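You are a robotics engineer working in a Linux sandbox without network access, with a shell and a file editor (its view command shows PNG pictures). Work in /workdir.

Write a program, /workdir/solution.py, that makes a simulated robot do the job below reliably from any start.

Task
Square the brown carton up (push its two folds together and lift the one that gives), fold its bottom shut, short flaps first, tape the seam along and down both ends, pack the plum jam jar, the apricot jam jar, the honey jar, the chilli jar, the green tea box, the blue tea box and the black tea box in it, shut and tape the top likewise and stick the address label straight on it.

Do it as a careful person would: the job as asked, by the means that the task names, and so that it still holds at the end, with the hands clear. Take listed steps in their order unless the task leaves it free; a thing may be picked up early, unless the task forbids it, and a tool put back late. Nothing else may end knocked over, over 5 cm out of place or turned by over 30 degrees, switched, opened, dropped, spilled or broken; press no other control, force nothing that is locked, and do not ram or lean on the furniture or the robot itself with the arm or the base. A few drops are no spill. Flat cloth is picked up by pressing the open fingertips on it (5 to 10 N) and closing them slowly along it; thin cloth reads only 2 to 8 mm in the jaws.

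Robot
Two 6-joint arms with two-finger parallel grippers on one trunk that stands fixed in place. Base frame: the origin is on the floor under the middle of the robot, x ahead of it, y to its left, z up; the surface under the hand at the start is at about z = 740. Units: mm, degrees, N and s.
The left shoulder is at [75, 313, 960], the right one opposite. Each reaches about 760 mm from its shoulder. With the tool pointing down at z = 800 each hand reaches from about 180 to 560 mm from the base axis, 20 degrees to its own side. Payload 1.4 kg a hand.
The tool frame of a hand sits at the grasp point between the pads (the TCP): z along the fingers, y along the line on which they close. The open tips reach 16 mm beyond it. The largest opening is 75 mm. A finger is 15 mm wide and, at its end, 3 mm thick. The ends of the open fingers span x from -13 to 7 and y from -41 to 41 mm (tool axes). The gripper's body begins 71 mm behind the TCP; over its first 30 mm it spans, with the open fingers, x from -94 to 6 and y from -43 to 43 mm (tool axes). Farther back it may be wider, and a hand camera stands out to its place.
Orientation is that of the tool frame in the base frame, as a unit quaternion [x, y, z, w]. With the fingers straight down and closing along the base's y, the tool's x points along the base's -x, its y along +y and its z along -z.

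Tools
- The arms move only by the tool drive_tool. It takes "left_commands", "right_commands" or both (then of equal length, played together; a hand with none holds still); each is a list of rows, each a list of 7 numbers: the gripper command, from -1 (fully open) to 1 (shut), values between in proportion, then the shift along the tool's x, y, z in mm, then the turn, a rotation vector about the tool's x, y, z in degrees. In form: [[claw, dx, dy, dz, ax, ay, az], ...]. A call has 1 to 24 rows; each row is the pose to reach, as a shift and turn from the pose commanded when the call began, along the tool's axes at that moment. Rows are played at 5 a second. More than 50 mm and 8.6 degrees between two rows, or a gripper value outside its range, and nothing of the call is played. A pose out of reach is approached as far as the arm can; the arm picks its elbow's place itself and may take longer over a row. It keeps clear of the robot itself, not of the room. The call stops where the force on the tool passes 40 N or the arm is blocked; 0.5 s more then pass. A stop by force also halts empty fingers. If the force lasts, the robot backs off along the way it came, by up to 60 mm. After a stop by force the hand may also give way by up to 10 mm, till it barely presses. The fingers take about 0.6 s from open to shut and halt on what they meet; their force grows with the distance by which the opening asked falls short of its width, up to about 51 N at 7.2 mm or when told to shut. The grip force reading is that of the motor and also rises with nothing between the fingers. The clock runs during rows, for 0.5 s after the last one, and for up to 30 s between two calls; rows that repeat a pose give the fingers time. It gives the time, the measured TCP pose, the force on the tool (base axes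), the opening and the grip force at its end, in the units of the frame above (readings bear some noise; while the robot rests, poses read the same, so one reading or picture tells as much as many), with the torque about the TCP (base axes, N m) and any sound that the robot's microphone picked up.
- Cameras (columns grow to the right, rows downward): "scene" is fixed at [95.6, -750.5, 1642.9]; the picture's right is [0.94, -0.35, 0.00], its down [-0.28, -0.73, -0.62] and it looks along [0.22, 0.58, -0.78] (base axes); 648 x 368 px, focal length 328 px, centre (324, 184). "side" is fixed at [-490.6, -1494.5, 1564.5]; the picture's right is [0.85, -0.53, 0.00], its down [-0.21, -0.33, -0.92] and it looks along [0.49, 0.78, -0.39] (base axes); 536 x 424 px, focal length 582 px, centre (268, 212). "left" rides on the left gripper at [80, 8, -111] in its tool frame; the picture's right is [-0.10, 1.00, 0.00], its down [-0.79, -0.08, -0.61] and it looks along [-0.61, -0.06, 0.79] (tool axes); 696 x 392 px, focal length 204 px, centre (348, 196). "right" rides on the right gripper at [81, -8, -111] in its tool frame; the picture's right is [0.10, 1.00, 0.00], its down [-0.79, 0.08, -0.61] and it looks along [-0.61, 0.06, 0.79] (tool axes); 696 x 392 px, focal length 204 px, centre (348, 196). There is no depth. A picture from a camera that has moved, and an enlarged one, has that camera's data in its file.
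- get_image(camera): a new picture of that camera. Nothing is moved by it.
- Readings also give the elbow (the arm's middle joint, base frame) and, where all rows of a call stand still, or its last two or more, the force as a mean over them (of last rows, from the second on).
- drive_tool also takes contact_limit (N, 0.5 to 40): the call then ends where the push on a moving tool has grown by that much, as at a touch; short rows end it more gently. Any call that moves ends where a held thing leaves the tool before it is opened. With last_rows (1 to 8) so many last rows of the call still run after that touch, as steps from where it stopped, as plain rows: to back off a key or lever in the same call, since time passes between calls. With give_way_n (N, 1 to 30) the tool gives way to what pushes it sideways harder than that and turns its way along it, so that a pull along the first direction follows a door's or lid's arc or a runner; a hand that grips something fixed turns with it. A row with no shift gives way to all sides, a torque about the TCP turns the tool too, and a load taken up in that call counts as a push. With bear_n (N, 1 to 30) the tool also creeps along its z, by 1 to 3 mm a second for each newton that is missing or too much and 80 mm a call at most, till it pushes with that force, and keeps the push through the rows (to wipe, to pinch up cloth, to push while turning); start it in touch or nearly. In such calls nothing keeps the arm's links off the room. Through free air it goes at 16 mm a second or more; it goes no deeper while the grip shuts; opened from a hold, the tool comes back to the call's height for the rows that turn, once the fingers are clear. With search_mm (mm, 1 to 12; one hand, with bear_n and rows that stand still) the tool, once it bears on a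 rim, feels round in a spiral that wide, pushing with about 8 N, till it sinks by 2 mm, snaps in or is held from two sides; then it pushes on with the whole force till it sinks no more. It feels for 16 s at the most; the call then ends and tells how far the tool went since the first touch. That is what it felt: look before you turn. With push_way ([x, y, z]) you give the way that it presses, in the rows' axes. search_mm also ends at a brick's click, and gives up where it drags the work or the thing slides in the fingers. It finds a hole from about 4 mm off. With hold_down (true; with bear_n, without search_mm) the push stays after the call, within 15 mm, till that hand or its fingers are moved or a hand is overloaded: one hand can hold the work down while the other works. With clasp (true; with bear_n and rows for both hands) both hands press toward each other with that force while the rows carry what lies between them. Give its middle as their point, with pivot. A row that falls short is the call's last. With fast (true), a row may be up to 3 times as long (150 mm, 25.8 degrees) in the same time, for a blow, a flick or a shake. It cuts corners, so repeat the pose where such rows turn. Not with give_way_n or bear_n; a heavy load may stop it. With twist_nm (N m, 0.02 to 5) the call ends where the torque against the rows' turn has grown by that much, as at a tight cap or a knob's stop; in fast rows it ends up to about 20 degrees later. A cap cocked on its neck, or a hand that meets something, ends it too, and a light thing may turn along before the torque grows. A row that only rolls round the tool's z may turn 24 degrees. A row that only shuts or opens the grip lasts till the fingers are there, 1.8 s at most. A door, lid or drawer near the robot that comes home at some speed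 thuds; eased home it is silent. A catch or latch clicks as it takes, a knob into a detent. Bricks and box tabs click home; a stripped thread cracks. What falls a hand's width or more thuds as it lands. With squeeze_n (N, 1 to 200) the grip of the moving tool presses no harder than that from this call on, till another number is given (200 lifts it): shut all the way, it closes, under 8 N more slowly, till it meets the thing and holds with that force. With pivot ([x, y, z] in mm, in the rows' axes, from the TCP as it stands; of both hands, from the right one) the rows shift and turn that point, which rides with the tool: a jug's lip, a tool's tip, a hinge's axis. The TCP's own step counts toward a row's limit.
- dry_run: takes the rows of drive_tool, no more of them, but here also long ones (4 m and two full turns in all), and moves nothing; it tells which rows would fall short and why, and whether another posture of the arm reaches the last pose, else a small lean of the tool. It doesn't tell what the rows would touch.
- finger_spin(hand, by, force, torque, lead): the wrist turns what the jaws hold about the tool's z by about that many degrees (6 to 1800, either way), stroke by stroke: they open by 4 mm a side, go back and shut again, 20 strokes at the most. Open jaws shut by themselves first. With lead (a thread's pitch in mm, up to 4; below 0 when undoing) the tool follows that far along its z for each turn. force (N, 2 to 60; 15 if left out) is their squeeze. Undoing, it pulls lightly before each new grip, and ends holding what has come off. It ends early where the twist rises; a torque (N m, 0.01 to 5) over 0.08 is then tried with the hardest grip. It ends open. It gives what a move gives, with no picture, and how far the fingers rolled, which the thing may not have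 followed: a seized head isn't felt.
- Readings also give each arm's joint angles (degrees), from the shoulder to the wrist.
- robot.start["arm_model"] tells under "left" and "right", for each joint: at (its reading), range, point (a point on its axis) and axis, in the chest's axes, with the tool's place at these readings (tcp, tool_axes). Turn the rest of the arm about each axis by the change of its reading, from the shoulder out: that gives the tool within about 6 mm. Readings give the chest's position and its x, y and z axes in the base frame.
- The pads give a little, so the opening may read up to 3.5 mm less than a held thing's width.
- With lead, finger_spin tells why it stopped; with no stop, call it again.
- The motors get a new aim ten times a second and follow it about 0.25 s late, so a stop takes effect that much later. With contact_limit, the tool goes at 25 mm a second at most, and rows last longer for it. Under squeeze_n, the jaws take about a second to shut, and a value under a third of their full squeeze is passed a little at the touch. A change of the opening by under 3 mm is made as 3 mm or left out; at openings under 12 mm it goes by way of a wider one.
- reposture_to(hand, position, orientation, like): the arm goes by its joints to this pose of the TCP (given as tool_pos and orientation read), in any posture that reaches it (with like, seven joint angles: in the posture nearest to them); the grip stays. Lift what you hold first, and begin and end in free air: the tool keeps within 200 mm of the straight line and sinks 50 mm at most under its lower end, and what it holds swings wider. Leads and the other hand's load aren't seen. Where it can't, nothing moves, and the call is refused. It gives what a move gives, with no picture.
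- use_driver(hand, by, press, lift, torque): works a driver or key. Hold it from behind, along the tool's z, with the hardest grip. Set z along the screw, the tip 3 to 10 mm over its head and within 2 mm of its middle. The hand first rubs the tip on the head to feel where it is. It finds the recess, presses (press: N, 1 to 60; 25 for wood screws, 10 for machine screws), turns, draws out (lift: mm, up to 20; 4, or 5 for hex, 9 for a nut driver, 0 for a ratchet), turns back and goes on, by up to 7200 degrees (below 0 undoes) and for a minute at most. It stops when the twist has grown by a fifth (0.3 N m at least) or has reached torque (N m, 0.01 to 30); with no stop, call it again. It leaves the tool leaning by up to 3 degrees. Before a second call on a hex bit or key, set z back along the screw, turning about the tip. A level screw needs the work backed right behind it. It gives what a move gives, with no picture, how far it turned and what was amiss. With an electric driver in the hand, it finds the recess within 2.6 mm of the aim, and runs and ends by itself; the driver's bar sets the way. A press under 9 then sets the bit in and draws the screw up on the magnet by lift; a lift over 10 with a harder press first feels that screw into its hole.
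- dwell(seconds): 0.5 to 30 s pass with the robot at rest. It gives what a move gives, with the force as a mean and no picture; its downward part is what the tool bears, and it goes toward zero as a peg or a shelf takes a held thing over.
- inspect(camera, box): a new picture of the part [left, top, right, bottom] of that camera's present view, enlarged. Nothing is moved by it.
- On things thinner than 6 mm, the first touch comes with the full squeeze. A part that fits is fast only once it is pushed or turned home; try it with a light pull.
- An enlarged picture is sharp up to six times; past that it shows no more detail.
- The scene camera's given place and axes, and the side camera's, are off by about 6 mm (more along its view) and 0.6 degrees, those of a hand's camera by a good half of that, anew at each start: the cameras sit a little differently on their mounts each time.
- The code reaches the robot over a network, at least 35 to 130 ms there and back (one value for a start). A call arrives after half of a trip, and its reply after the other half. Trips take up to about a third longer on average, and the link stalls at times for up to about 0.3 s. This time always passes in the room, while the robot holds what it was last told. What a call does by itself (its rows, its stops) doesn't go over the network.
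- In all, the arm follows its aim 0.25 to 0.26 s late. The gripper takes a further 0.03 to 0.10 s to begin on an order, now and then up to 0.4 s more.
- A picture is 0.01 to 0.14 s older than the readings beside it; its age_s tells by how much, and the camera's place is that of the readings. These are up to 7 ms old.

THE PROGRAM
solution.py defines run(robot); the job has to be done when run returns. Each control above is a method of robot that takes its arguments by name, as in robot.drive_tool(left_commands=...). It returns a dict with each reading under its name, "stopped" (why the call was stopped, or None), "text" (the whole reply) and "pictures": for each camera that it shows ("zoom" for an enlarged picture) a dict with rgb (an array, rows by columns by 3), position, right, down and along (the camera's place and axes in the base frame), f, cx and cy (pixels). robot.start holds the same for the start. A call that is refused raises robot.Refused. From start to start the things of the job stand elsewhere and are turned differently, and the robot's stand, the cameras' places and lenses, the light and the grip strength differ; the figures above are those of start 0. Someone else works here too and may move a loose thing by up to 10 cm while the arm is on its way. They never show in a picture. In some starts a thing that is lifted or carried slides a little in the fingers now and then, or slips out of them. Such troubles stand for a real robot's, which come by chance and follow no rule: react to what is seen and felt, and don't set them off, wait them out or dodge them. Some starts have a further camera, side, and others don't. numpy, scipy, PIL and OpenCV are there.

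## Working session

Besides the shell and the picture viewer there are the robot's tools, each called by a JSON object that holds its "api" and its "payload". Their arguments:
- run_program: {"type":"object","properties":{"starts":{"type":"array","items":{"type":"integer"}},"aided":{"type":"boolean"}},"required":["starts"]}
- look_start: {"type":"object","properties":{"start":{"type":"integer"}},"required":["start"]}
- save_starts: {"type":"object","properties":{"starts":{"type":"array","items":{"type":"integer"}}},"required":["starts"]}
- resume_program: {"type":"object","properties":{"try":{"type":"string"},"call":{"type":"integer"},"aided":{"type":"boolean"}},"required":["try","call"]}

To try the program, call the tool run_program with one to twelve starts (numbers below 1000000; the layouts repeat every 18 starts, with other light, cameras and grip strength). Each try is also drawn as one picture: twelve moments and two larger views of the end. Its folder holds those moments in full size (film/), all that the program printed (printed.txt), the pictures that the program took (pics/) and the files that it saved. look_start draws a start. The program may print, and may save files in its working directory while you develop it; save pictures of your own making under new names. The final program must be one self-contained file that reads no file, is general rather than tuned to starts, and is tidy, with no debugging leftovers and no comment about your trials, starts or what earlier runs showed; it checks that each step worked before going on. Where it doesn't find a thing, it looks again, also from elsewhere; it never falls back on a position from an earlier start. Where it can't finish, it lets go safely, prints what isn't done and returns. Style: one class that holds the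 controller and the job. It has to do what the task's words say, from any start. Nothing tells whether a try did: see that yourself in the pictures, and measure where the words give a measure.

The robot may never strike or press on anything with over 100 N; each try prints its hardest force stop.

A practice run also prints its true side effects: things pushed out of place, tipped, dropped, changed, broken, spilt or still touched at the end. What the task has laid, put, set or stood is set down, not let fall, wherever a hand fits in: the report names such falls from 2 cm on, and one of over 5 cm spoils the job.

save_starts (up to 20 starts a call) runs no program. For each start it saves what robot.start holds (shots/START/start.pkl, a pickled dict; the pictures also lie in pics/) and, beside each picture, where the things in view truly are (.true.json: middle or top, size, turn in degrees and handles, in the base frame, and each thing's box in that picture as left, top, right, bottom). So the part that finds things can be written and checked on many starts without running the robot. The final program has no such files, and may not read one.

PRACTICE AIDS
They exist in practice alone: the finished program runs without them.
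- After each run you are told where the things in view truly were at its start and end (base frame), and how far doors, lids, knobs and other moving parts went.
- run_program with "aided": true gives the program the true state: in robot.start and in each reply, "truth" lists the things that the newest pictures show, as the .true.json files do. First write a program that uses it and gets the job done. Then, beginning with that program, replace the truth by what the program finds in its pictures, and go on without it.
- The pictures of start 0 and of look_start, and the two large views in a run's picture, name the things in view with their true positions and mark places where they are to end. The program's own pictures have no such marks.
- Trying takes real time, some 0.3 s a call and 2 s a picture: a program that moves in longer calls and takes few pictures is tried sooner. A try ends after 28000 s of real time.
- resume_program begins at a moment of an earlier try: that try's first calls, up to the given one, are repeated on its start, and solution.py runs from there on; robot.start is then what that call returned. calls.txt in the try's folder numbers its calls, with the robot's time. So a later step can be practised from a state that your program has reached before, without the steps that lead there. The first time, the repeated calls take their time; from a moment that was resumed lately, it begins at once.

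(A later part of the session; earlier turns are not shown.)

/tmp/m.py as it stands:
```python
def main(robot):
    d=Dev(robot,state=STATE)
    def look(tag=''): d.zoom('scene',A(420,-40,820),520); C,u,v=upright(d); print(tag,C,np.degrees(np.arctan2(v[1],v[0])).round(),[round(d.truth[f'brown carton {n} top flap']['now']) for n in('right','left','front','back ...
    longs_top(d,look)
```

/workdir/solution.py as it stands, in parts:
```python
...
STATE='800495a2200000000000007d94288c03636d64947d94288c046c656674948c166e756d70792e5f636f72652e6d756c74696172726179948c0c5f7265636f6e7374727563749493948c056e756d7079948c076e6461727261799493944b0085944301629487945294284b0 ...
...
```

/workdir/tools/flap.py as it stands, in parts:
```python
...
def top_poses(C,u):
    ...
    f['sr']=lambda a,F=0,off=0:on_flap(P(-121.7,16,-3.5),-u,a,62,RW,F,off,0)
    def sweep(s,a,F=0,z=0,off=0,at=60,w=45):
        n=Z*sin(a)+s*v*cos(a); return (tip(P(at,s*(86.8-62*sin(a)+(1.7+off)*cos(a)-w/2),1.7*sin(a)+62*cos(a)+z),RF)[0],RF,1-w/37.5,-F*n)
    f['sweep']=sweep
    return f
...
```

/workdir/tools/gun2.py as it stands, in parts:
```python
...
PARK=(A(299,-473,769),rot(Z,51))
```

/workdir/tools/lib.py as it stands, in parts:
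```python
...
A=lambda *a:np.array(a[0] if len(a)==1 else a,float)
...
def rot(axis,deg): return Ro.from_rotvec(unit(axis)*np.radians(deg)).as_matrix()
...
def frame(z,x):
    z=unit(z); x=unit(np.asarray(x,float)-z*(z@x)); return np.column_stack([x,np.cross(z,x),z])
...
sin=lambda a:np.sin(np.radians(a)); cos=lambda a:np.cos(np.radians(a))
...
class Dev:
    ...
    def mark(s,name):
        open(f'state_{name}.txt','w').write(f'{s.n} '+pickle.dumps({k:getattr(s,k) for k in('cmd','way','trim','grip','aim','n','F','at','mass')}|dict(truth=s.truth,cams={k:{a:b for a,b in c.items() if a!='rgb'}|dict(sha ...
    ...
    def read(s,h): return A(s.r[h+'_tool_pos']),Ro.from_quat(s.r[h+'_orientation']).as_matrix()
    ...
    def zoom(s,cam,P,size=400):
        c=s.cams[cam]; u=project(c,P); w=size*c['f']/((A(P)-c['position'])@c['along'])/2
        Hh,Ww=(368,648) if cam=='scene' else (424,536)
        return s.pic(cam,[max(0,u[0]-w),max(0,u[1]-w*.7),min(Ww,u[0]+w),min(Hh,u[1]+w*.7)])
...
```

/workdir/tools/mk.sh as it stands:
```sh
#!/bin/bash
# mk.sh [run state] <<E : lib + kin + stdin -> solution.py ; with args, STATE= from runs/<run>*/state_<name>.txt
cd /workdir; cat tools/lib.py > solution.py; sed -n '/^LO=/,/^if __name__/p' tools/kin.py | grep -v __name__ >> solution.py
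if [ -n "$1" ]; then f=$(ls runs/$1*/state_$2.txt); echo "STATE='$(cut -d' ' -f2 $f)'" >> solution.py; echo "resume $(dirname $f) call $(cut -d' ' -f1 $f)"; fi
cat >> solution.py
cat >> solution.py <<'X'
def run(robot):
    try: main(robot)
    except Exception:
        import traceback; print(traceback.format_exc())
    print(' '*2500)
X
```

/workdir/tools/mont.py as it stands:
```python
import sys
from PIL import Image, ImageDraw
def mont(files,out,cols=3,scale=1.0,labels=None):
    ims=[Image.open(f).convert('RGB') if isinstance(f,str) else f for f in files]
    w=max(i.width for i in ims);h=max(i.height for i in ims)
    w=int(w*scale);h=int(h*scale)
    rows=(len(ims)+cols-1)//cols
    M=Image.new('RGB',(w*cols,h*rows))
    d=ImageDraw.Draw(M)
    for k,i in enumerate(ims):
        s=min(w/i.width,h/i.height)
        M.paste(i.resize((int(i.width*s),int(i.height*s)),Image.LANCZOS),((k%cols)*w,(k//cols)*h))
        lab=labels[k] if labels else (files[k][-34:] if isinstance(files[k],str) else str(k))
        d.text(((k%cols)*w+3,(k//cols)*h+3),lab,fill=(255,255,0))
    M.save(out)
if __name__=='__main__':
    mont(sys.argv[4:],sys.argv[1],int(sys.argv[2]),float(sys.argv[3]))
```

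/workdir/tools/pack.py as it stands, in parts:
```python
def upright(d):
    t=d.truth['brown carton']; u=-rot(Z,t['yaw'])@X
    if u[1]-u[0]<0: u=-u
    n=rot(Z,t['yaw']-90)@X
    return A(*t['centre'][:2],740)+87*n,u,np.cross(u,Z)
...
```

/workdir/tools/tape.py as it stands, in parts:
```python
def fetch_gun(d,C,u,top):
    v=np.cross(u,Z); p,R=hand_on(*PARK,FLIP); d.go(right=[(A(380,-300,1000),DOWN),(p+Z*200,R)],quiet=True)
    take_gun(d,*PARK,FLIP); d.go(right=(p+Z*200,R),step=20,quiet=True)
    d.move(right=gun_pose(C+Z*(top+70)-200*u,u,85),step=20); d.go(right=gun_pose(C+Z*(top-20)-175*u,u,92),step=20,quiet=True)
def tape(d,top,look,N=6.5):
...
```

```bash
cd /workdir && cat tools/sq.py tools/turn.py tools/gun2.py tools/tape.py
```

```text
def square(d):
    robot=d.robot; O,u,v=carton_frame(d)
    P=lambda a,b,c:O+a*u+b*v+c*Z
    RL=rot(v,-20)@frame(-Z,-v); RR=rot(v,12)@rot(u,-25)@frame(-Z,-v)
    def look(tag,z=0):
        d.zoom('scene',P(-100,0,80),650) if z else d.pic('scene'); print(tag,end=''); d.angles()
    d.go(left=tip(P(135,-25,150),RL),right=tip(P(-300,-35,150),RR),quiet=True)
    d.go(left=tip(P(128,-25,15),RL),right=tip(P(-300,-35,20),RR),settle=1,quiet=True)
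    d.go(left=tip(P(128,-25,-6),RL),right=tip(P(-300,-35,3),RR),step=5,quiet=True)
    L=lambda F:tip(P(122,-25,-6),RL,1,-F*u)
    d.go(left=L(5),right=tip(P(-292,-35,3),RR,1,5*u),step=6,quiet=True)
    def arc(a,F,R=RR):
        Q=A(-120-170*cos(a),-35,170*sin(a)+1); w=unit((120-Q[0])*u-(Q[2]-4)*Z)
        return tip(P(*Q),R,1,F*w)
    d.go(left=L(7),right=arc(7,7),step=8); 
    d.go(left=L(26),right=arc(7,26),step=8,hold=3); look('ramp')
    S=[(12,24),(18,18),(25,13),(35,9),(45,7),(60,5),(75,4),(90,4)]
    d.go(left=[L(F) for a,F in S[:3]],right=[arc(a,F) for a,F in S[:3]],step=10); look('25',1)
    RR=rot(v,20)@rot(u,-25)@frame(-Z,-v)
    d.go(left=[L(F) for a,F in S[3:]],right=[arc(a,F,RR) for a,F in S[3:]],step=14); look('90',1)
    assert d.truth['brown carton']['tilt']<6
    R2=rot(v,-60)@frame(-Z,-v)
    d.go(left=tip(P(122,-15,15),rot(v,-30)@frame(-Z,-v)),step=8,quiet=True)
    d.go(left=[tip(P(60,-15,12),rot(v,-35)@frame(-Z,-v)),tip(P(-5,-15,8),R2)],right=[tip(P(-185,-20,160),RR),tip(P(-245,-20,160),RR)],step=10);look('lean',1)
    arc=lambda a,u0=-240,r=160:tip(P(u0-r*cos(a),-20,r*sin(a)),RR)
    d.go(right=[arc(a) for a in range(90,146,5)],step=12); look('top',1); dwell(d,30)
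    d.go(right=[arc(a) for a in range(140,69,-10)],step=20,quiet=True); look('rest',1)
    d.go(left=[tip(P(40,-15,30),R2),tip(P(60,-15,230),RL)],right=[tip(P(-330,-20,200),RR)]*2,quiet=True)
    look('clear'); d.mark('sq'); return True
def tube(C,u,b): T=rot(u,b); return A(C),T@np.column_stack([u,np.cross(u,Z),Z])
def clasp(h,Q,u,pitch,gap=0,F=0,half=120,lean=42,roll=0):
    s=1 if h=='left' else -1; v=np.cross(u,Z)
    dd=v*cos(pitch)-Z*sin(pitch); z=-s*u*sin(lean)+dd*cos(lean)
    R=frame(z,-v*sin(pitch)-Z*cos(pitch))@rot(Z,roll)
    return Q+s*u*(half+gap+2)-R@A(0,0,16),R,1,-s*u*F
def turn(d,Q0,u0,Q1,u1,lift,half=120,F=6,p0=35,p1=100,look=lambda:0):
    both=lambda *L:{h:[clasp(h,*a,half=half) for a in L] for h in H}
    d.go(**both((Q0+Z*150,u0,60,60)),quiet=True)
    d.go(**both((Q0+Z*20,u0,p0,25),(Q0,u0,p0,20)),hold=2,settle=1)
    d.go(**both((Q0,u0,p0,0),(Q0,u0,p0,0,F)),step=8,hold=2); look()
    L=[]
    for t in np.linspace(0,1,9):
        Q=Q0+(Q1-Q0)*t; Q[2]=lift(90*t)+15
        L.append((Q,unit(u0+(u1-u0)*t),p0+(p1-p0)*t,0,F))
    for k in(L[:1],L[1:3],L[3:5],L[5:7],L[7:]): d.go(**both(*k),step=15,turn=4,hold=1); look()
    d.go(**both((Q1-Z*5,u1,p1,0,F)),step=5,hold=1); look()
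    d.go(**both((Q1,u1,p1,0,0),(Q1,u1,p1,25,0)),step=10,quiet=True)
    d.go(**both((Q1+Z*50,u1,70,80,0)),quiet=True)
ROLLER=A(231,-34,0); STD=(A(44,0,-7),rot(Y,-20)@DOWN); FLIP=(A(46,0,-7),frame(A(sin(8),0,-cos(8)),X))
def hand_on(G,RG,g): return G+RG@g[0],RG@g[1]
def gun_now(d,g=FLIP):
    p,R=d.pose('right'); RG=R@g[1].T
    return p-RG@g[0],RG
def take_gun(d,G,RG,g):
    p,R=hand_on(G,RG,g)
    d.go(right=[(p-R[:,2]*130,R,-1),(p-R[:,2]*45,R,-.3),(p,R)],settle=1,step=20,quiet=True); d.go(right=(None,None,1),hold=4,quiet=True)
    d.mass['right']=(.45,g[1].T@(A(105,15,0)-g[0])); d.at['right']=g[1].T@(ROLLER-g[0])
    d.go(right=(p+Z*50,R),step=15)
def put_gun(d,G,RG,g):
    p,R=hand_on(G,RG,g)
    d.go(right=[(p+Z*50,R),(p+Z*8,R)],step=15,settle=1,quiet=True); d.go(right=(p-Z*2,R),step=5,quiet=True)
    d.mass['right']=(0,np.zeros(3)); d.at['right']=A(0,0,16)
    d.go(right=(p,R),hold=1,quiet=True); d.go(right=(p,R,-.3),hold=2,quiet=True); d.go(right=(p-R[:,2]*130,R),quiet=True)
def gun_pose(p,t,e,F=(0,0,0),g=FLIP):
    """roller centre p, travel t, handle elevation e"""
    RG=frame(np.cross(Z,t),-(t*cos(e)+Z*sin(e)))
    return (*hand_on(p-RG@ROLLER,RG,g),1,A(F))
PARK=(A(299,-473,769),rot(Z,51))
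def fetch_gun(d,C,u,top):
    v=np.cross(u,Z); p,R=hand_on(*PARK,FLIP); d.go(right=[(A(380,-300,1000),DOWN),(p+Z*200,R)],quiet=True)
    take_gun(d,*PARK,FLIP); d.go(right=(p+Z*200,R),step=20,quiet=True)
    d.move(right=gun_pose(C+Z*(top+70)-200*u,u,85),step=20); d.go(right=gun_pose(C+Z*(top-20)-175*u,u,92),step=20,quiet=True)
def tape(d,top,look,N=6.5):
    C,u,v=standing(d); f=flap_poses(C,u,top); P=f['P']
    def at(): G,RG=gun_now(d); return (G+RG@ROLLER-P(0,0,0))@np.column_stack([u,v,Z])
    G=lambda a,z,e,F=(0,0,0):gun_pose(P(a,0,z),u,e,F)
    d.go(right=G(-150,-50,94),settle=2,quiet=True)
    d.go(right=[G(-130,-50,94),G(-130,-50,94,N*u),G(-130,-50,94,N*u),G(-130,-10,94,N*u)],step=8,hold=1,quiet=True); print('wall',at())
    for z in range(-5,40,5):
        d.go(right=G(-130,z,94,2*u),step=8,hold=1,quiet=True); print(z,at())
        if at()[0]>-119: break
    d.go(right=[G(-112,16,92),G(-110,14,92,-N*Z)],step=6,hold=1,quiet=True); print('down',at()); look('down')
    d.go(right=[G(-60,14,86,-8*Z),G(-15,14,84,-10*Z)],step=8,hold=1,quiet=True); print('half',at())
    n=unit(v*cos(30)+u*sin(30)); RA=frame(-Z*cos(45)-n*sin(45),n*cos(60)+np.cross(Z,n)*sin(60))
    anchor=lambda z,F=0:tip(P(20,68,1.7+z),RA,1,-F*Z)
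    d.go(left=[f['far'](90),f['far'](90,0,25),up(anchor(30),0,u*25),anchor(10)],quiet=True); d.go(left=[anchor(0),anchor(0,15)],step=8,hold=1); look('anchor')
    d.go(right=[G(60,14,62,-8*Z),G(108,14,45,-N*Z)],step=8,turn=3,hold=1,quiet=True); print('end',at())
    d.go(right=[G(112,14,42),G(130,14,42),G(138,0,42),G(134,-10,42)],step=8,hold=1,quiet=True); print('round',at())
    d.go(right=[G(131,-10,42,-N*u),G(131,-10,42,-N*u),G(131,-50,40,-N*u)],step=8,hold=1,quiet=True); print('wall',at()); look('wall'); d.mark('wall')
    d.go(right=G(131,-50,58,-3*u),turn=3,hold=1,quiet=True); print('tilt',at())
    for a in(140,150,165,180): d.go(right=G(a,-55,58),step=8,hold=1,quiet=True); print(a,at())
    look('off')
    d.go(right=[G(180,50,62),G(60,50,80),G(-170,50,90)],step=20,quiet=True); d.go(left=[anchor(0),anchor(40)],quiet=True); d.mark('taped')
```

```bash
cd /workdir && cat tools/flip.py tools/pack.py tools/off.py tools/last.sh tools/lay.py
```

```text
def tumble(d,Q0,u0,Q1,u1,ahead,p0,p1,half=85,F=6,look=lambda:0):
    both=lambda *L:{h:[clasp(h,*a,half=half) for a in L] for h in H}
    below=Q0[2]-740
    d.go(**both((Q0+Z*20,u0,p0,25),(Q0,u0,p0,20)),hold=2,settle=1)
    d.go(**both((Q0,u0,p0,0),(Q0,u0,p0,0,F)),step=8,hold=2); look()
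    L=[]
    for t in np.linspace(0,1,9):
        Q=Q0+(Q1-Q0)*t; Q[2]=740+ahead*sin(90*t)+below*cos(90*t)+12
        L.append((Q,unit(u0+(u1-u0)*t),p0+(p1-p0)*t,0,F))
    for k in(L[:3],L[3:6],L[6:]): d.go(**both(*k),step=15,turn=4,hold=1,quiet=True); look()
    Q1=A(*Q1[:2],740+ahead)
    d.go(**both((Q1-Z*5,u1,p1,0,F)),step=5,hold=1); look()
    d.go(**both((Q1,u1,p1,0,0),(Q1,u1,p1,25,0)),step=10,quiet=True)
def flip(d,look):
    t=d.truth['brown carton inside']; C=A(*t['top'][:2],740); a=rot(Z,t['yaw'])@Y; b=np.cross(a,Z)
    Q0=C-45*b+123*Z
    d.move(**{h:clasp(h,Q0+Z*110,a,55,70,half=85) for h in H})
    tumble(d,Q0,a,A(435,-50,0),Y,165,60,95,look=look); d.mark('end')
    tumble(d,A(415,-50,860),Y,A(415,-50,0),Y,84,25,102,look=look)
    d.go(**{h:[clasp(h,A(415,-50,850),Y,80,70,half=85),clasp(h,A(400,-50,960),Y,60,120,half=85)] for h in H},quiet=True); look(); d.mark('upright')
def upright(d):
    t=d.truth['brown carton']; u=-rot(Z,t['yaw'])@X
    if u[1]-u[0]<0: u=-u
    n=rot(Z,t['yaw']-90)@X
    return A(*t['centre'][:2],740)+87*n,u,np.cross(u,Z)
def margin(h,p,R):
    q,m=ik(h,p,R); return min(m,q[2]-25,160-q[2])
def lean(h,p,R,*a):
    t=np.cross(unit((p-A(60,300 if h=='left' else -300,0))*[1,1,0]),Z)
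    for k in range(0,60,2):
        if margin(h,p,rot(t,k)@R)>7: break
    return (p,rot(t,k)@R,*a)
def drag(d,C1,yaw1):
    C,u,v=upright(d); y0=np.degrees(np.arctan2(v[1],v[0]))
    def pinch(t,g,back=0):
        u=rot(Z,y0+(yaw1-y0)*t)@Y; v=np.cross(u,Z); R=frame(-Z*cos(25)-u*sin(25),u)
        return C+(C1-C)*t+87*v+30*u+175*Z-R[:,2]*back,R,g
    d.move(left=pinch(0,-.3,70)); d.go(left=pinch(0,-.3,40),settle=1,quiet=True); d.go(left=pinch(0,-.3),step=15,quiet=True); d.go(left=pinch(0,1),hold=3,quiet=True)
    d.go(left=[pinch(t,1) for t in np.linspace(0,1,6)[1:]],step=15,turn=4,settle=1); d.go(left=pinch(1,.3),hold=2,quiet=True); d.go(left=pinch(1,.3,70),quiet=True)
def grasp(top,x,tilt,depth=14):
    R=frame(-Z*cos(tilt)-x*sin(tilt),x)
    return top-Z*(depth-7*cos(tilt))-R[:,2]*9,R
def item(d,n):
    t=d.truth[n]; return A(*t['centre'][:2],740+t['size'][2]),t['size'],t['yaw']
def others(d,n):
    B={}
    for k,t in d.truth.items():
        if k.endswith(('jar','box')) and k!=n: B[k]=(A(t['centre']),rot(Z,t['yaw']),A(t['size'])/2*(.93 if 'jar' in k else 1))
    C,u,v=upright(d); B['carton']=(C+Z*93,np.column_stack([u,v,Z]),A(124,90,94))
    return B
def room(d,h,pose,w,B):
    P,N=arm_points(d,h,ik(h,*pose[:2])[0],w)
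    return min(min(box_dist(P,*b).min() for b in B.values()),np.maximum(P[:,0]-P[:,3]-175,P[:,2]-P[:,3]-900).min())
def best(d,n,tilts,depth=14):
    top,size,yaw=item(d,n); B=others(d,n); out=[]
    for tilt in tilts:
        for a in (range(0,360,10) if 'jar' in n else (yaw,yaw+180) if len(tilts)==1 else yaw+np.arange(4)*90):
            g=grasp(top,rot(Z,a)@X,tilt,depth); m=margin('left',*g)
            if m>6: out.append((min(room(d,'left',g,70,B),25)+min(m,25)*.3,a,tilt))
    return max(out) if out else (-99,0,0)
def take(d,g,look):
    p,R=g; d.go(left=lean('left',A(*d.aim['left'][0][:2],1030),d.aim['left'][1]),quiet=True); d.move(left=lean('left',A(*p[:2],1020),R,-.85)); d.go(left=lean('left',p+Z*35,R),settle=1,quiet=True); d.go(left=(p,R),step=15,settle=1,quiet=True)
    t0=d.r['time']; d.jaws('left',1,squeeze_n=20); print('   t',round(d.r['time']-t0,1),d.r['left_gripper_width'],d.r['left_grip_force'],end=''); d.jaws('left',1); w=d.r['left_gripper_width']; print('   width',w,d.r['left_grip_force']); assert w>30
    d.go(left=lean('left',p+Z*40,R),step=15,quiet=True); d.go(left=lean('left',p+Z*110,R),quiet=True); return w
def put(d,g,w,open=10):
    p,R=g; d.go(left=lean('left',p+Z*25,R),settle=1,step=20,quiet=True); d.go(left=(p-Z*3,R),step=8,hold=1)
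    d.go(left=(p,R),quiet=True); d.jaws('left',1-(w+open)/37.5); d.go(left=lean('left',p+Z*40,R),step=15,quiet=True)
def pack(d,look,only=None):
    C,u,v=upright(d); P=lambda a,b,c:C+a*u+b*v+c*Z
    slots={'jar':[(-58,48,v),(-58,-48,-v),(91,0,u),(54,48,v)],'box':[(-2,46,v),(-2,-46,-v),(52,-46,-v)]}
    for n in sorted([k for k in d.truth if k.endswith(('jar','box'))],key=lambda k:('box' in k,k==only,np.hypot(*(A(d.truth[k]['centre'])[:2]-[60,300])))):
        if only and n!=only: slots[n[-3:]].pop(0); continue
        s,a,tilt=best(d,n,[-8]); print(n,d.truth[n]['size'],round(s),a)
        if s<12:
            s,a,tilt=best(d,n,range(0,70,10),25); print(' fetch',round(s),a,tilt); top,size,yaw=item(d,n)
            w=take(d,grasp(top,rot(Z,a)@X,tilt,25),look)
            g=grasp(A(450,360,top[2]),-X,tilt,25); d.go(left=lean('left',A(*top[:2],1030),d.aim['left'][1]),quiet=True); d.move(left=lean('left',g[0]+Z*210,g[1])); put(d,g,w,20); d.go(left=lean('left',g[0]+Z*110,g[1]),quiet=True); d.pic('left'); look()
            s,a,tilt=best(d,n,[-8]); print(n,round(s),a)
        top,size,yaw=item(d,n); g=grasp(top,rot(Z,a)@X,-8); w=take(d,g,look)
        a,b,x=slots[n[-3:]].pop(0); p,R=grasp(P(a,b,size[2]+(7 if abs(a)>20 else 3.5)),x,-8)
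        d.go(left=lean('left',A(*g[0][:2],1030),g[1]),quiet=True); d.move(left=lean('left',A(*P(np.clip(a,0,70),b*.8,0)[:2],1030),R))
        d.go(left=[lean('left',P(np.clip(a,0,80),b*.9,200),R),lean('left',P(a,b,150),R)],step=20,quiet=True)
        put(d,(p,R),w); d.pic('left'); t=d.truth[n]; print('   at',(A(t['centre'])-C)@np.column_stack([u,v,Z]),t['tilt'],'want',a,b)
        d.go(left=[lean('left',P(a,b,150),R),lean('left',P(np.clip(a,0,80),b*.9,230),R)],quiet=True); look(); d.mark(n.split()[0])
    d.mark('packed')
import sys,pickle; sys.path.insert(0,'/workdir')
from solution import *
class Fake: start=pickle.load(open('/workdir/shots/15/start.pkl','rb'))
d=Dev(Fake())
#!/bin/bash
# usage: last.sh [cols scale glob]
cd /workdir; R=$(ls -dt runs/*/ | head -1); echo $R; date +%T; grep -v '^ *$' $R/printed.txt | cut -c1-${W:-260} | tail -${N:-70}
rm -f view/a.png; F=$(ls $R/pics/*${3}*.png 2>/dev/null| grep -v /000_ | tail -${K:-16}); [ -n "$F" ] && python3 tools/mont.py view/a.png ${1:-4} ${2:-0.7} $F
import json,glob,numpy as np
def layout(i):
    T={}
    for f in glob.glob(f'/workdir/shots/{i}/pics/*.true.json'):
        for t in json.load(open(f))['things']: T[t['name']]=t
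    return T
if __name__=='__main__':
  for i in range(18):
    T=layout(i); g=T.get('red tape gun'); l=T.get('address label'); c=T.get('brown carton'); n=T.get('brown carton inside')
    f=lambda p:'%4d,%4d'%tuple(p[:2])
    print(i,'C',c and f(c['centre'])+' %d'%c['yaw'],'| G',g and f(g['handles'][0])+' %d'%g['yaw'],'| L',l and f(l['centre'])+' %d'%l['yaw'],'|',' '.join(f(t['centre']).replace(' ','') for k,t in T.items() if k.endswith(('jar','box'))))
```

View /workdir/start0/pics/000_scene.png

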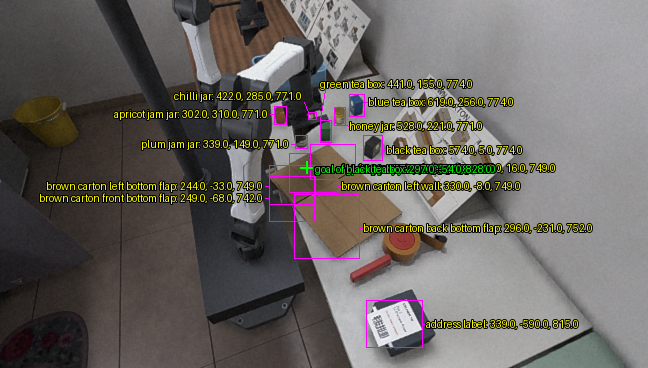

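```bash
cd /workdir && python3 - <<'E'
s=open('tools/flap.py').read()
s=s.replace("""    def sweep(s,a,F=0,z=0,off=0,at=60,w=45):
        n=Z*sin(a)+s*v*cos(a); return""","""    def sweep(s,a,F=0,z=0,off=0,at=60,w=45):
        l=np.interp(a,[54,75],[48,36]) if s<0 else 42; RF=frame(-Z*cos(l)-u*sin(l),u)
        n=Z*sin(a)+s*v*cos(a); return""")
open('tools/flap.py','w').write(s)
E
cat tools/flap.py tools/pack.py /tmp/m.py | tools/mk.sh 055 short
```

```text
resume runs/055_start15 call 362
```

{"api": "resume_program", "payload": {"try": "runs/055_start15", "call": 362, "aided": true}}

```text
start 15: the program ran to its end; ended at 714 s after 27 calls; force stops 0; side effects: parcel back top is still touched; parcel front top is still touched; picture: runs/057_start15/film.png
truly, at the start (base frame, mm): brown carton middle [463.0, 70.0, 742.0], turned -90.0 degrees; plum jam jar middle [343.0, 237.0, 771.0], turned -158.0 degrees; brown carton inside top [418.0, 70.0, 828.0], turned -90.0 degrees; apricot jam jar middle [340.0, 377.0, 771.0], turned 73.0 degrees; honey jar middle [478.0, 342.0, 771.0], turned -95.0 degrees; chilli jar middle [429.0, 412.0, 771.0], turned 163.0 degrees; green tea box middle [541.0, 331.0, 774.0], turned 80.0 degrees; blue tea box middle [631.0, 294.0, 774.0], turned 121.0 degrees; black tea box middle [644.0, 83.0, 774.0], turned -38.0 degrees; address label middle [513.0, -455.0, 815.0], turned -90.0 degrees; brown carton back bottom flap middle [369.0, -100.0, 752.0], turned to 0.0 degrees (shut 90.0, open 0.0); brown carton front bottom flap middle [369.0, 70.0, 742.0], turned to 0.0 degrees (shut 90.0, open 0.0); brown carton right bottom flap middle [373.0, -135.0, 745.0], turned to -0.0 degrees (shut 90.0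, open 0.0); brown carton left bottom flap middle [373.0, 105.0, 749.0], turned to 0.0 degrees (shut 90.0, open 0.0); brown carton back wall middle [463.0, -100.0, 752.0], turned to 178.0 degrees (shut 90.0, open 0.0); brown carton right wall middle [463.0, -135.0, 745.0], turned to 2.0 degrees (shut 90.0, open 0.0)
truly, at the end (base frame, mm): brown carton middle [360.0, -107.0, 792.0], turned 143.0 degrees; black tea box middle [644.0, 83.0, 774.0], turned -38.0 degrees; address label middle [513.0, -455.0, 815.0], turned -90.0 degrees; brown carton right top flap middle [348.0, 12.0, 839.0], turned to 90.0 degrees (shut 90.0, open 0.0); brown carton back top flap middle [435.0, 0.0, 843.0], turned to 90.0 degrees (shut 90.0, open 0.0); brown carton front top flap middle [386.0, -72.0, 843.0], turned to 90.3 degrees (shut 90.0, open 0.0); brown carton right wall middle [313.0, 37.0, 792.0], turned to 88.7 degrees (shut 90.0, open 0.0); brown carton back wall middle [461.0, 35.0, 792.0], turned to 91.3 degrees (shut 90.0, open 0.0); brown carton front bottom flap middle [386.0, -72.0, 742.0], turned to 90.0 degrees (shut 90.0, open 0.0); brown carton left top flap middle [473.0, -84.0, 839.0], turned to 90.0 degrees (shut 90.0, open 0.0); brown carton left wall middle [508.0, -109.0, 792.0], turned to 88.7 degrees (shut 90.0, open 0.0); red tape gun middle [347.0, -391.0, 769.0], turned 50.0 degrees; label feeder middle [539.0, -455.0, 777.0], turned -90.0 degrees; carton leaflet middle [787.0, -50.0, 873.0], turned -90.0 degrees
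truly, parts that move: brown carton back bottom flap turns from 90 (shut) to 0 (open) degrees: 0 at the start, 0 to 90 on the way, 90 at the end; brown carton front bottom flap turns from 90 (shut) to 0 (open) degrees: 0 at the start, 0 to 90 on the way, 90 at the end; brown carton right bottom flap turns from 90 (shut) to 0 (open) degrees: -0 at the start, -0 to 89.8 on the way, 89.8 at the end; brown carton left bottom flap turns from 90 (shut) to 0 (open) degrees: 0 at the start, 0 to 0 on the way, 0 at the end; brown carton back wall turns from 90 (shut) to 0 (open) degrees: 178 at the start, 91.3 to 178 on the way, 91.3 at the end; brown carton right wall turns from 90 (shut) to 0 (open) degrees: 2 at the start, 2 to 88.7 on the way, 88.7 at the end; brown carton left top flap turns from 90 (shut) to 0 (open) degrees: 64.9 at the start, 64.9 to 109.4 on the way, 90 at the end; brown carton right top flap turns from 90 (shut) to 0 (open) degrees: 65.6 at the start, 65.6 to 109.4 on the way, 90 at the end
```

```bash
cd /workdir && K=9 tools/last.sh 3 0.6 zoom
```

```text
runs/057_start15/
12:59:47
[366] go t=681 r p=[419.3 -38.2 850.9] e=[ 2.9 -7.8 -3.2] r=[-1.6 -0.7 -0.6] F=[ 1.  -1.4  2.3] w=74.9 q=[ 36  36  87  39  86 -21] 
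wedge [411.1 -39.6 740. ] 54.0 [109, 94, 1, 1]
[368] go t=684 l p=[305.8  32.2 942.3] e=[ 0.5 -5.1  4.7] r=[-1.5 -0.9 -0.1] F=[-0.7  1.4 -0.9] w=49.5 q=[ 55 -17 145 -11 106  14] 
[368] go t=684 r p=[415.4 -38.4 831.1] e=[ -1.9  -7.4 -13.6] r=[-2.1  0.4 -0.3] F=[2.5 0.8 8.6] w=74.9 q=[ 36  38  88  37  86 -21] 
wedged [411.1 -40.6 740. ] 54.0 [95, 108, 1, 1]
[372] go t=690 l p=[316.1   2.8 899.5] e=[-3.7 -5.3  3.2] r=[-1.   0.3 -1. ] F=[-7.1 -1.1 13.1] w=44.1 q=[ 55  -1 135  -5 103  16] 
near45 [412.4 -36.5 740. ] 53.0 [94, 109, 42, 1]
left [412.4 -36.5 740. ] 53.0 [87, 88, 53, 1]
[376] go t=695 l p=[327.5  15.5 857.8] e=[-1.8 -1.3 -5.7] r=[-0.6  0.9 -0.1] F=[ 0.2 -1.3 10.6] w=43.7 q=[ 50   9 127   4  97  16] 
near88 [412.4 -36.5 740. ] 53.0 [90, 90, 90, 1]
[380] go t=700 r p=[427.5 -99.2 858.8] e=[-5.1 -4.1 -2.8] r=[-0.5  1.1  0.1] F=[-2.2  0.2 15.3] w=74.9 q=[ 28  31  93  41  82 -29] 
taken [412.4 -36.5 740. ] 53.0 [90, 90, 90, 1]
[384] go t=707 l p=[365.5  13.2 903.7] e=[-1.1 -6.3 -0.4] r=[-0.9 -0.5 -1.1] F=[3.1 3.3 5.8] w=44.1 q=[ 46   6 123   4  96  11] 
far45 [412.4 -37.5 740. ] 53.0 [90, 90, 90, 47]
[386] go t=711 l p=[348.    5.6 852.4] e=[-7.2  1.8 -8.4] r=[ 1.1  1.3 -1. ] F=[-1.1  0.5 20.3] w=43.7 q=[ 49  12 128  -4  98  13] 
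far [412.4 -37.5 740. ] 53.0 [90, 90, 90, 90]
held [412.4 -37.5 740. ] 53.0 [90, 90, 90, 90]
```

View /workdir/view/a.png

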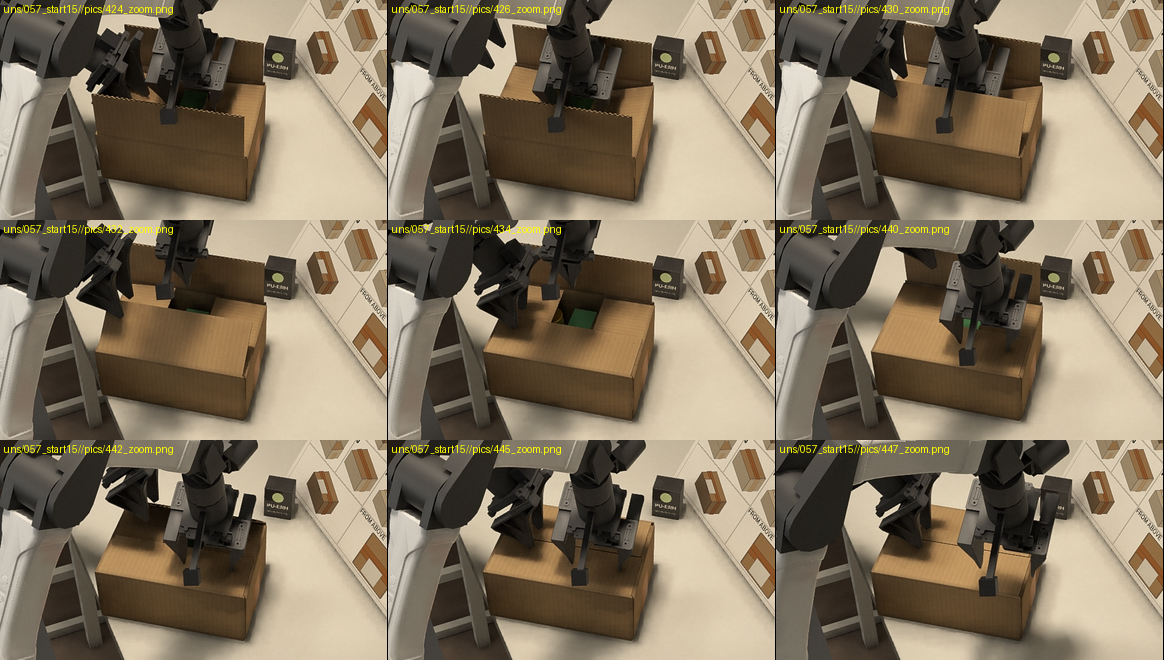

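```bash
cd /workdir
cat > /tmp/m.py <<'E'
def main(robot):
    d=Dev(robot,state=STATE)
    def look(tag=''): d.zoom('scene',A(420,-40,820),520); C,u,v=upright(d); print(tag,C,np.degrees(np.arctan2(v[1],v[0])).round(),[round(d.truth[f'brown carton {n} top flap']['now']) for n in('right','left','front','back')])
    global standing; standing=upright
    C,u,v=upright(d)
    G=d.truth['red tape gun']; print(G)
    global PARK; PARK=(A(G['handles'][0]),rot(Z,G['yaw']))
    fetch_gun(d,C,u,102.5); d.mark('gun')
    tape(d,102.5,look)
E
cat tools/flap.py tools/pack.py tools/gun2.py tools/tape.py /tmp/m.py | tools/mk.sh 057 folded
```

```text
resume runs/057_start15 call 389
```

{"api": "resume_program", "payload": {"try": "runs/057_start15", "call": 389, "aided": true}}

```text
start 15: the program ran to its end; ended at 798 s after 40 calls; force stops 0; side effects: parcel gun is still touched; picture: runs/058_start15/film.png
truly, at the start (base frame, mm): brown carton middle [463.0, 70.0, 742.0], turned -90.0 degrees; plum jam jar middle [343.0, 237.0, 771.0], turned -158.0 degrees; brown carton inside top [418.0, 70.0, 828.0], turned -90.0 degrees; apricot jam jar middle [340.0, 377.0, 771.0], turned 73.0 degrees; honey jar middle [478.0, 342.0, 771.0], turned -95.0 degrees; chilli jar middle [429.0, 412.0, 771.0], turned 163.0 degrees; green tea box middle [541.0, 331.0, 774.0], turned 80.0 degrees; blue tea box middle [631.0, 294.0, 774.0], turned 121.0 degrees; black tea box middle [644.0, 83.0, 774.0], turned -38.0 degrees; address label middle [513.0, -455.0, 815.0], turned -90.0 degrees; brown carton back bottom flap middle [369.0, -100.0, 752.0], turned to 0.0 degrees (shut 90.0, open 0.0); brown carton front bottom flap middle [369.0, 70.0, 742.0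], turned to 0.0 degrees (shut 90.0, open 0.0); brown carton right bottom flap middle [373.0, -135.0, 745.0], turned to -0.0 degrees (shut 90.0, open 0.0); brown carton left bottom flap middle [373.0, 105.0, 749.0], turned to 0.0 degrees (shut 90.0, open 0.0); brown carton back wall middle [463.0, -100.0, 752.0], turned to 178.0 degrees (shut 90.0, open 0.0); brown carton right wall middle [463.0, -135.0, 745.0], turned to 2.0 degrees (shut 90.0, open 0.0)
truly, at the end (base frame, mm): brown carton middle [360.0, -107.0, 792.0], turned 143.0 degrees; black tea box middle [644.0, 83.0, 774.0], turned -38.0 degrees; address label middle [513.0, -455.0, 815.0], turned -90.0 degrees; brown carton back top flap middle [435.0, 0.0, 843.0], turned to 90.2 degrees (shut 90.0, open 0.0); red tape gun middle [588.0, -171.0, 1036.0], turned 71.0 degrees; brown carton back wall middle [461.0, 35.0, 792.0], turned to 91.4 degrees (shut 90.0, open 0.0); brown carton right top flap middle [348.0, 12.0, 839.0], turned to 89.9 degrees (shut 90.0, open 0.0); brown carton front top flap middle [386.0, -72.0, 843.0], turned to 90.2 degrees (shut 90.0, open 0.0); brown carton left top flap middle [473.0, -84.0, 839.0], turned to 89.9 degrees (shut 90.0, open 0.0); brown carton right wall middle [313.0, 37.0, 792.0], turned to 88.6 degrees (shut 90.0, open 0.0); brown carton left wall middle [508.0, -109.0, 792.0], turned to 88.6 degrees (shut 90.0, open 0.0); brown carton front bottom flap middle [386.0, -72.0, 742.0], turned to 90.0 degrees (shut 90.0, open 0.0); carton leaflet middle [787.0, -50.0, 873.0], turned -90.0 degrees; label feeder middle [539.0, -455.0, 777.0], turned -90.0 degrees
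truly, parts that move: brown carton back bottom flap turns from 90 (shut) to 0 (open) degrees: 0 at the start, 0 to 90 on the way, 90 at the end; brown carton front bottom flap turns from 90 (shut) to 0 (open) degrees: 0 at the start, 0 to 90 on the way, 90 at the end; brown carton right bottom flap turns from 90 (shut) to 0 (open) degrees: -0 at the start, -0 to 89.8 on the way, 89.8 at the end; brown carton left bottom flap turns from 90 (shut) to 0 (open) degrees: 0 at the start, 0 to 0 on the way, 0 at the end; brown carton back wall turns from 90 (shut) to 0 (open) degrees: 178 at the start, 91.3 to 178 on the way, 91.4 at the end; brown carton right wall turns from 90 (shut) to 0 (open) degrees: 2 at the start, 2 to 88.7 on the way, 88.6 at the end; brown carton left top flap turns from 90 (shut) to 0 (open) degrees: 64.9 at the start, 64.9 to 109.4 on the way, 89.9 at the end; brown carton right top flap turns from 90 (shut) to 0 (open) degrees: 65.6 at the start, 65.6 to 109.4 on the way, 89.9 at the end
```

```bash
cd /workdir && K=9 tools/last.sh 3 0.7 zoom
```

```text
runs/058_start15/
13:05:54
{'name': 'red tape gun', 'centre': [347.0, -391.0, 769.0], 'size': [307.0, 125.0, 58.0], 'yaw': 50.0, 'tilt': 0, 'foot_top_z': [740.0, 798.0], 'handles': [[300.0, -474.0, 769.0]]}
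[395] go t=728 r p=[ 332.4 -438.1  812.5] e=[2.8 0.7 0.5] r=[ 0.3 -0.2 -0.3] F=[-0.3 -0.7 -5.4] w=21.8 q=[-38  20 125  37  82  88] 
  ## 403 heard: rip, snap, rip
wall [-126.6    1.3  -12.8]
-5 [-130.     1.1   -7.1]
0 [-130.     1.5   -4.3]
5 [-129.9    1.7   -0.5]
10 [-124.2    3.2   10.7]
15 [-123.2    2.5   12.1]
20 [-115.5    0.6   17.2]
  ## 410 heard: rip
down [-110.     2.    15.5]
down [412.4 -37.5 740. ] 53.0 [90, 90, 90, 90]
  ## 412 heard: rip, rip
half [-27.1   0.2  14.3]
[414] go t=768 l p=[436.2  44.2 850.2] e=[-2.5  4.2 -9.2] r=[2.1 0.3 0.3] F=[ 0.4  0.6 15.1] w=0.0 q=[21 41 85 37 49  0] 
anchor [412.4 -37.5 740. ] 53.0 [90, 90, 90, 90]
  ## 416 heard: rip, rip, rip
  ## 417 heard: rip
end [104.5  -1.6  14.6]
round [141.    3.1  -8.2]
  ## 419 heard: rip, rip, snap, rip
wall [136.8   3.7 -50.4]
wall [412.4 -37.5 740. ] 53.0 [90, 90, 90, 90]
  ## 421 heard: snap
tilt [141.1   7.1 -46.6]
140 [147.6   3.  -51.8]
150 [153.2   3.4 -53.2]
165 [168.1   2.5 -53.6]
180 [182.    2.3 -51.5]
off [412.4 -37.5 740. ] 53.0 [90, 90, 90, 90]
```

View /workdir/view/a.png

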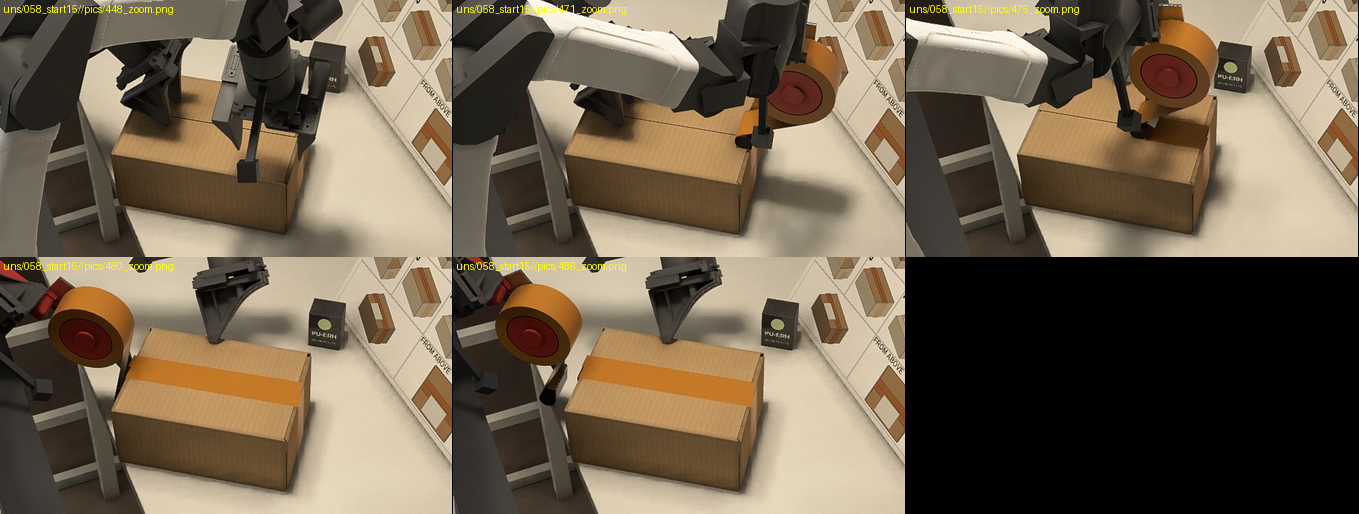

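```bash
cd /workdir && grep -v '^ *$' runs/046_start15/printed.txt | cut -c1-150 | tail -40; ls runs/058_start15/ runs/058_start15/film
```

```text
!! out of reach right [ 573.9 -212.2 1006.1] [  9.  53.  22.  81.  76. -46.] [ -4.  -0.  -3.   3. -14.  -2.]
[105] go t=228 r p=[ 328.8 -437.9  810.9] e=[ 0.8 -0.6 -1.1] r=[-0.6  0.1 -0.1] F=[-0.9 -0.2 -6.1] w=21.8 q=[-38  19 125  36  83  87] 
  ## 113 heard: rip
wall [-126.2    0.4  -18.4]
-5 [-129.5    1.1   -9.2]
0 [-129.5    1.1   -6.5]
5 [-129.5    1.    -0.6]
10 [-129.4    0.8    3.8]
15 [-127.4    0.6   12.4]
20 [-121.7    1.2   18.7]
25 [-112.8   -0.1   22.5]
  ## 121 heard: rip
down [-109.1    3.1   20.1]
down    bb=90 bt=1 bw=91 fb=90 ft=1 lb=90 lt=1 lw=89 rb=90 rt=0 rw=88 [[385.0, -128.0, 876.0], -33.0, 90]
  ## 123 heard: rip, rip
half [-32.3   5.   19. ]
[125] go t=269 l p=[456.6  21.5 934.4] e=[-0.5  2.9 -9.5] r=[1.5 0.7 0.5] F=[ 1.2  1.  15.8] w=0.0 q=[23 41 67 52 49  7] 
anchor    bb=90 bt=1 bw=91 fb=90 ft=1 lb=90 lt=1 lw=89 rb=90 rt=0 rw=88 [[385.0, -129.0, 876.0], -33.0, 90]
  ## 127 heard: rip, rip, rip, rip
  ## 128 heard: rip
end [107.1   1.4  17. ]
  ## 129 heard: rip
round [143.9   4.5 -11.7]
  ## 130 heard: rip, rip
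wall [138.2   5.7 -50.2]
wall    bb=90 bt=1 bw=91 fb=90 ft=1 lb=90 lt=1 lw=89 rb=90 rt=0 rw=88 [[386.0, -130.0, 876.0], -33.0, 90]
  ## 132 heard: snap
tilt [136.3   9.3 -41.8]
140 [146.1   5.5 -53.2]
150 [152.    2.  -54.9]
165 [166.4   0.1 -57.2]
180 [182.1   2.1 -54. ]
off    bb=90 bt=1 bw=91 fb=90 ft=1 lb=90 lt=1 lw=89 rb=90 rt=0 rw=88 [[393.0, -133.0, 876.0], -31.0, 90]
    bb=90 bt=1 bw=91 fb=90 ft=1 lb=90 lt=1 lw=89 rb=90 rt=0 rw=88 [[393.0, -133.0, 876.0], -31.0, 90]
runs/058_start15/:
calls.txt
film
film.png
pics
printed.txt
solution.py
state_gun.txt
state_taped.txt
state_wall.txt

runs/058_start15/film:
00_674s.png
01_674s.png
02_711s.png
03_711s.png
04_711s.png
05_749s.png
06_749s.png
07_794s.png
08_794s.png
09_794s.png
10_798s.png
11_798s.png
```

View /workdir/runs/058_start15/film.png

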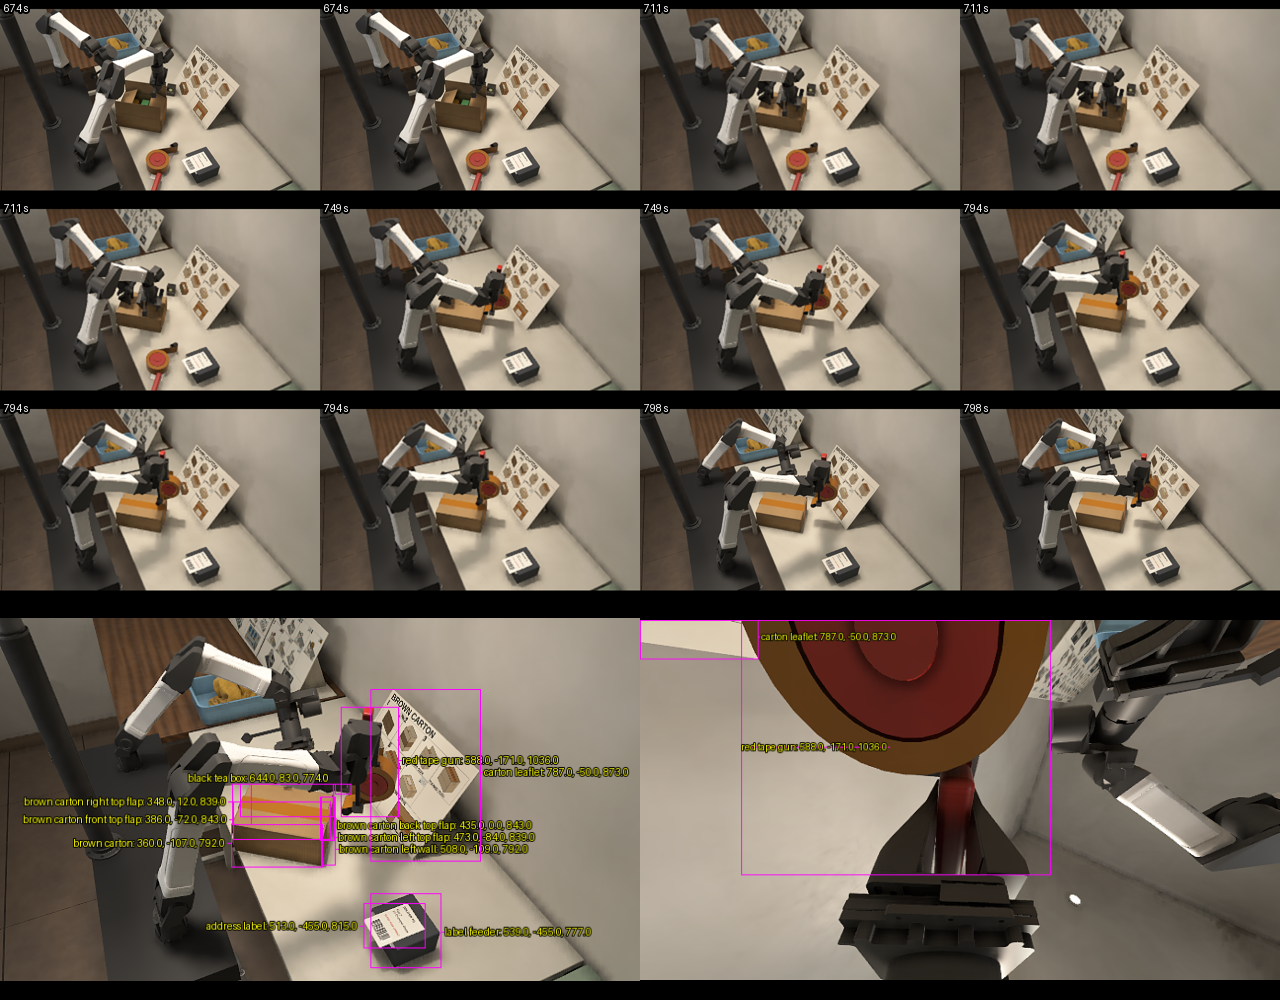

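```bash
cd /workdir && python3 -c "
from PIL import Image
a=Image.open('runs/058_start15/pics/486_zoom.png');print(a.size);a.resize((a.width*2,a.height*2),Image.LANCZOS).save('view/b.png')"
```

```text
(648, 368)
```

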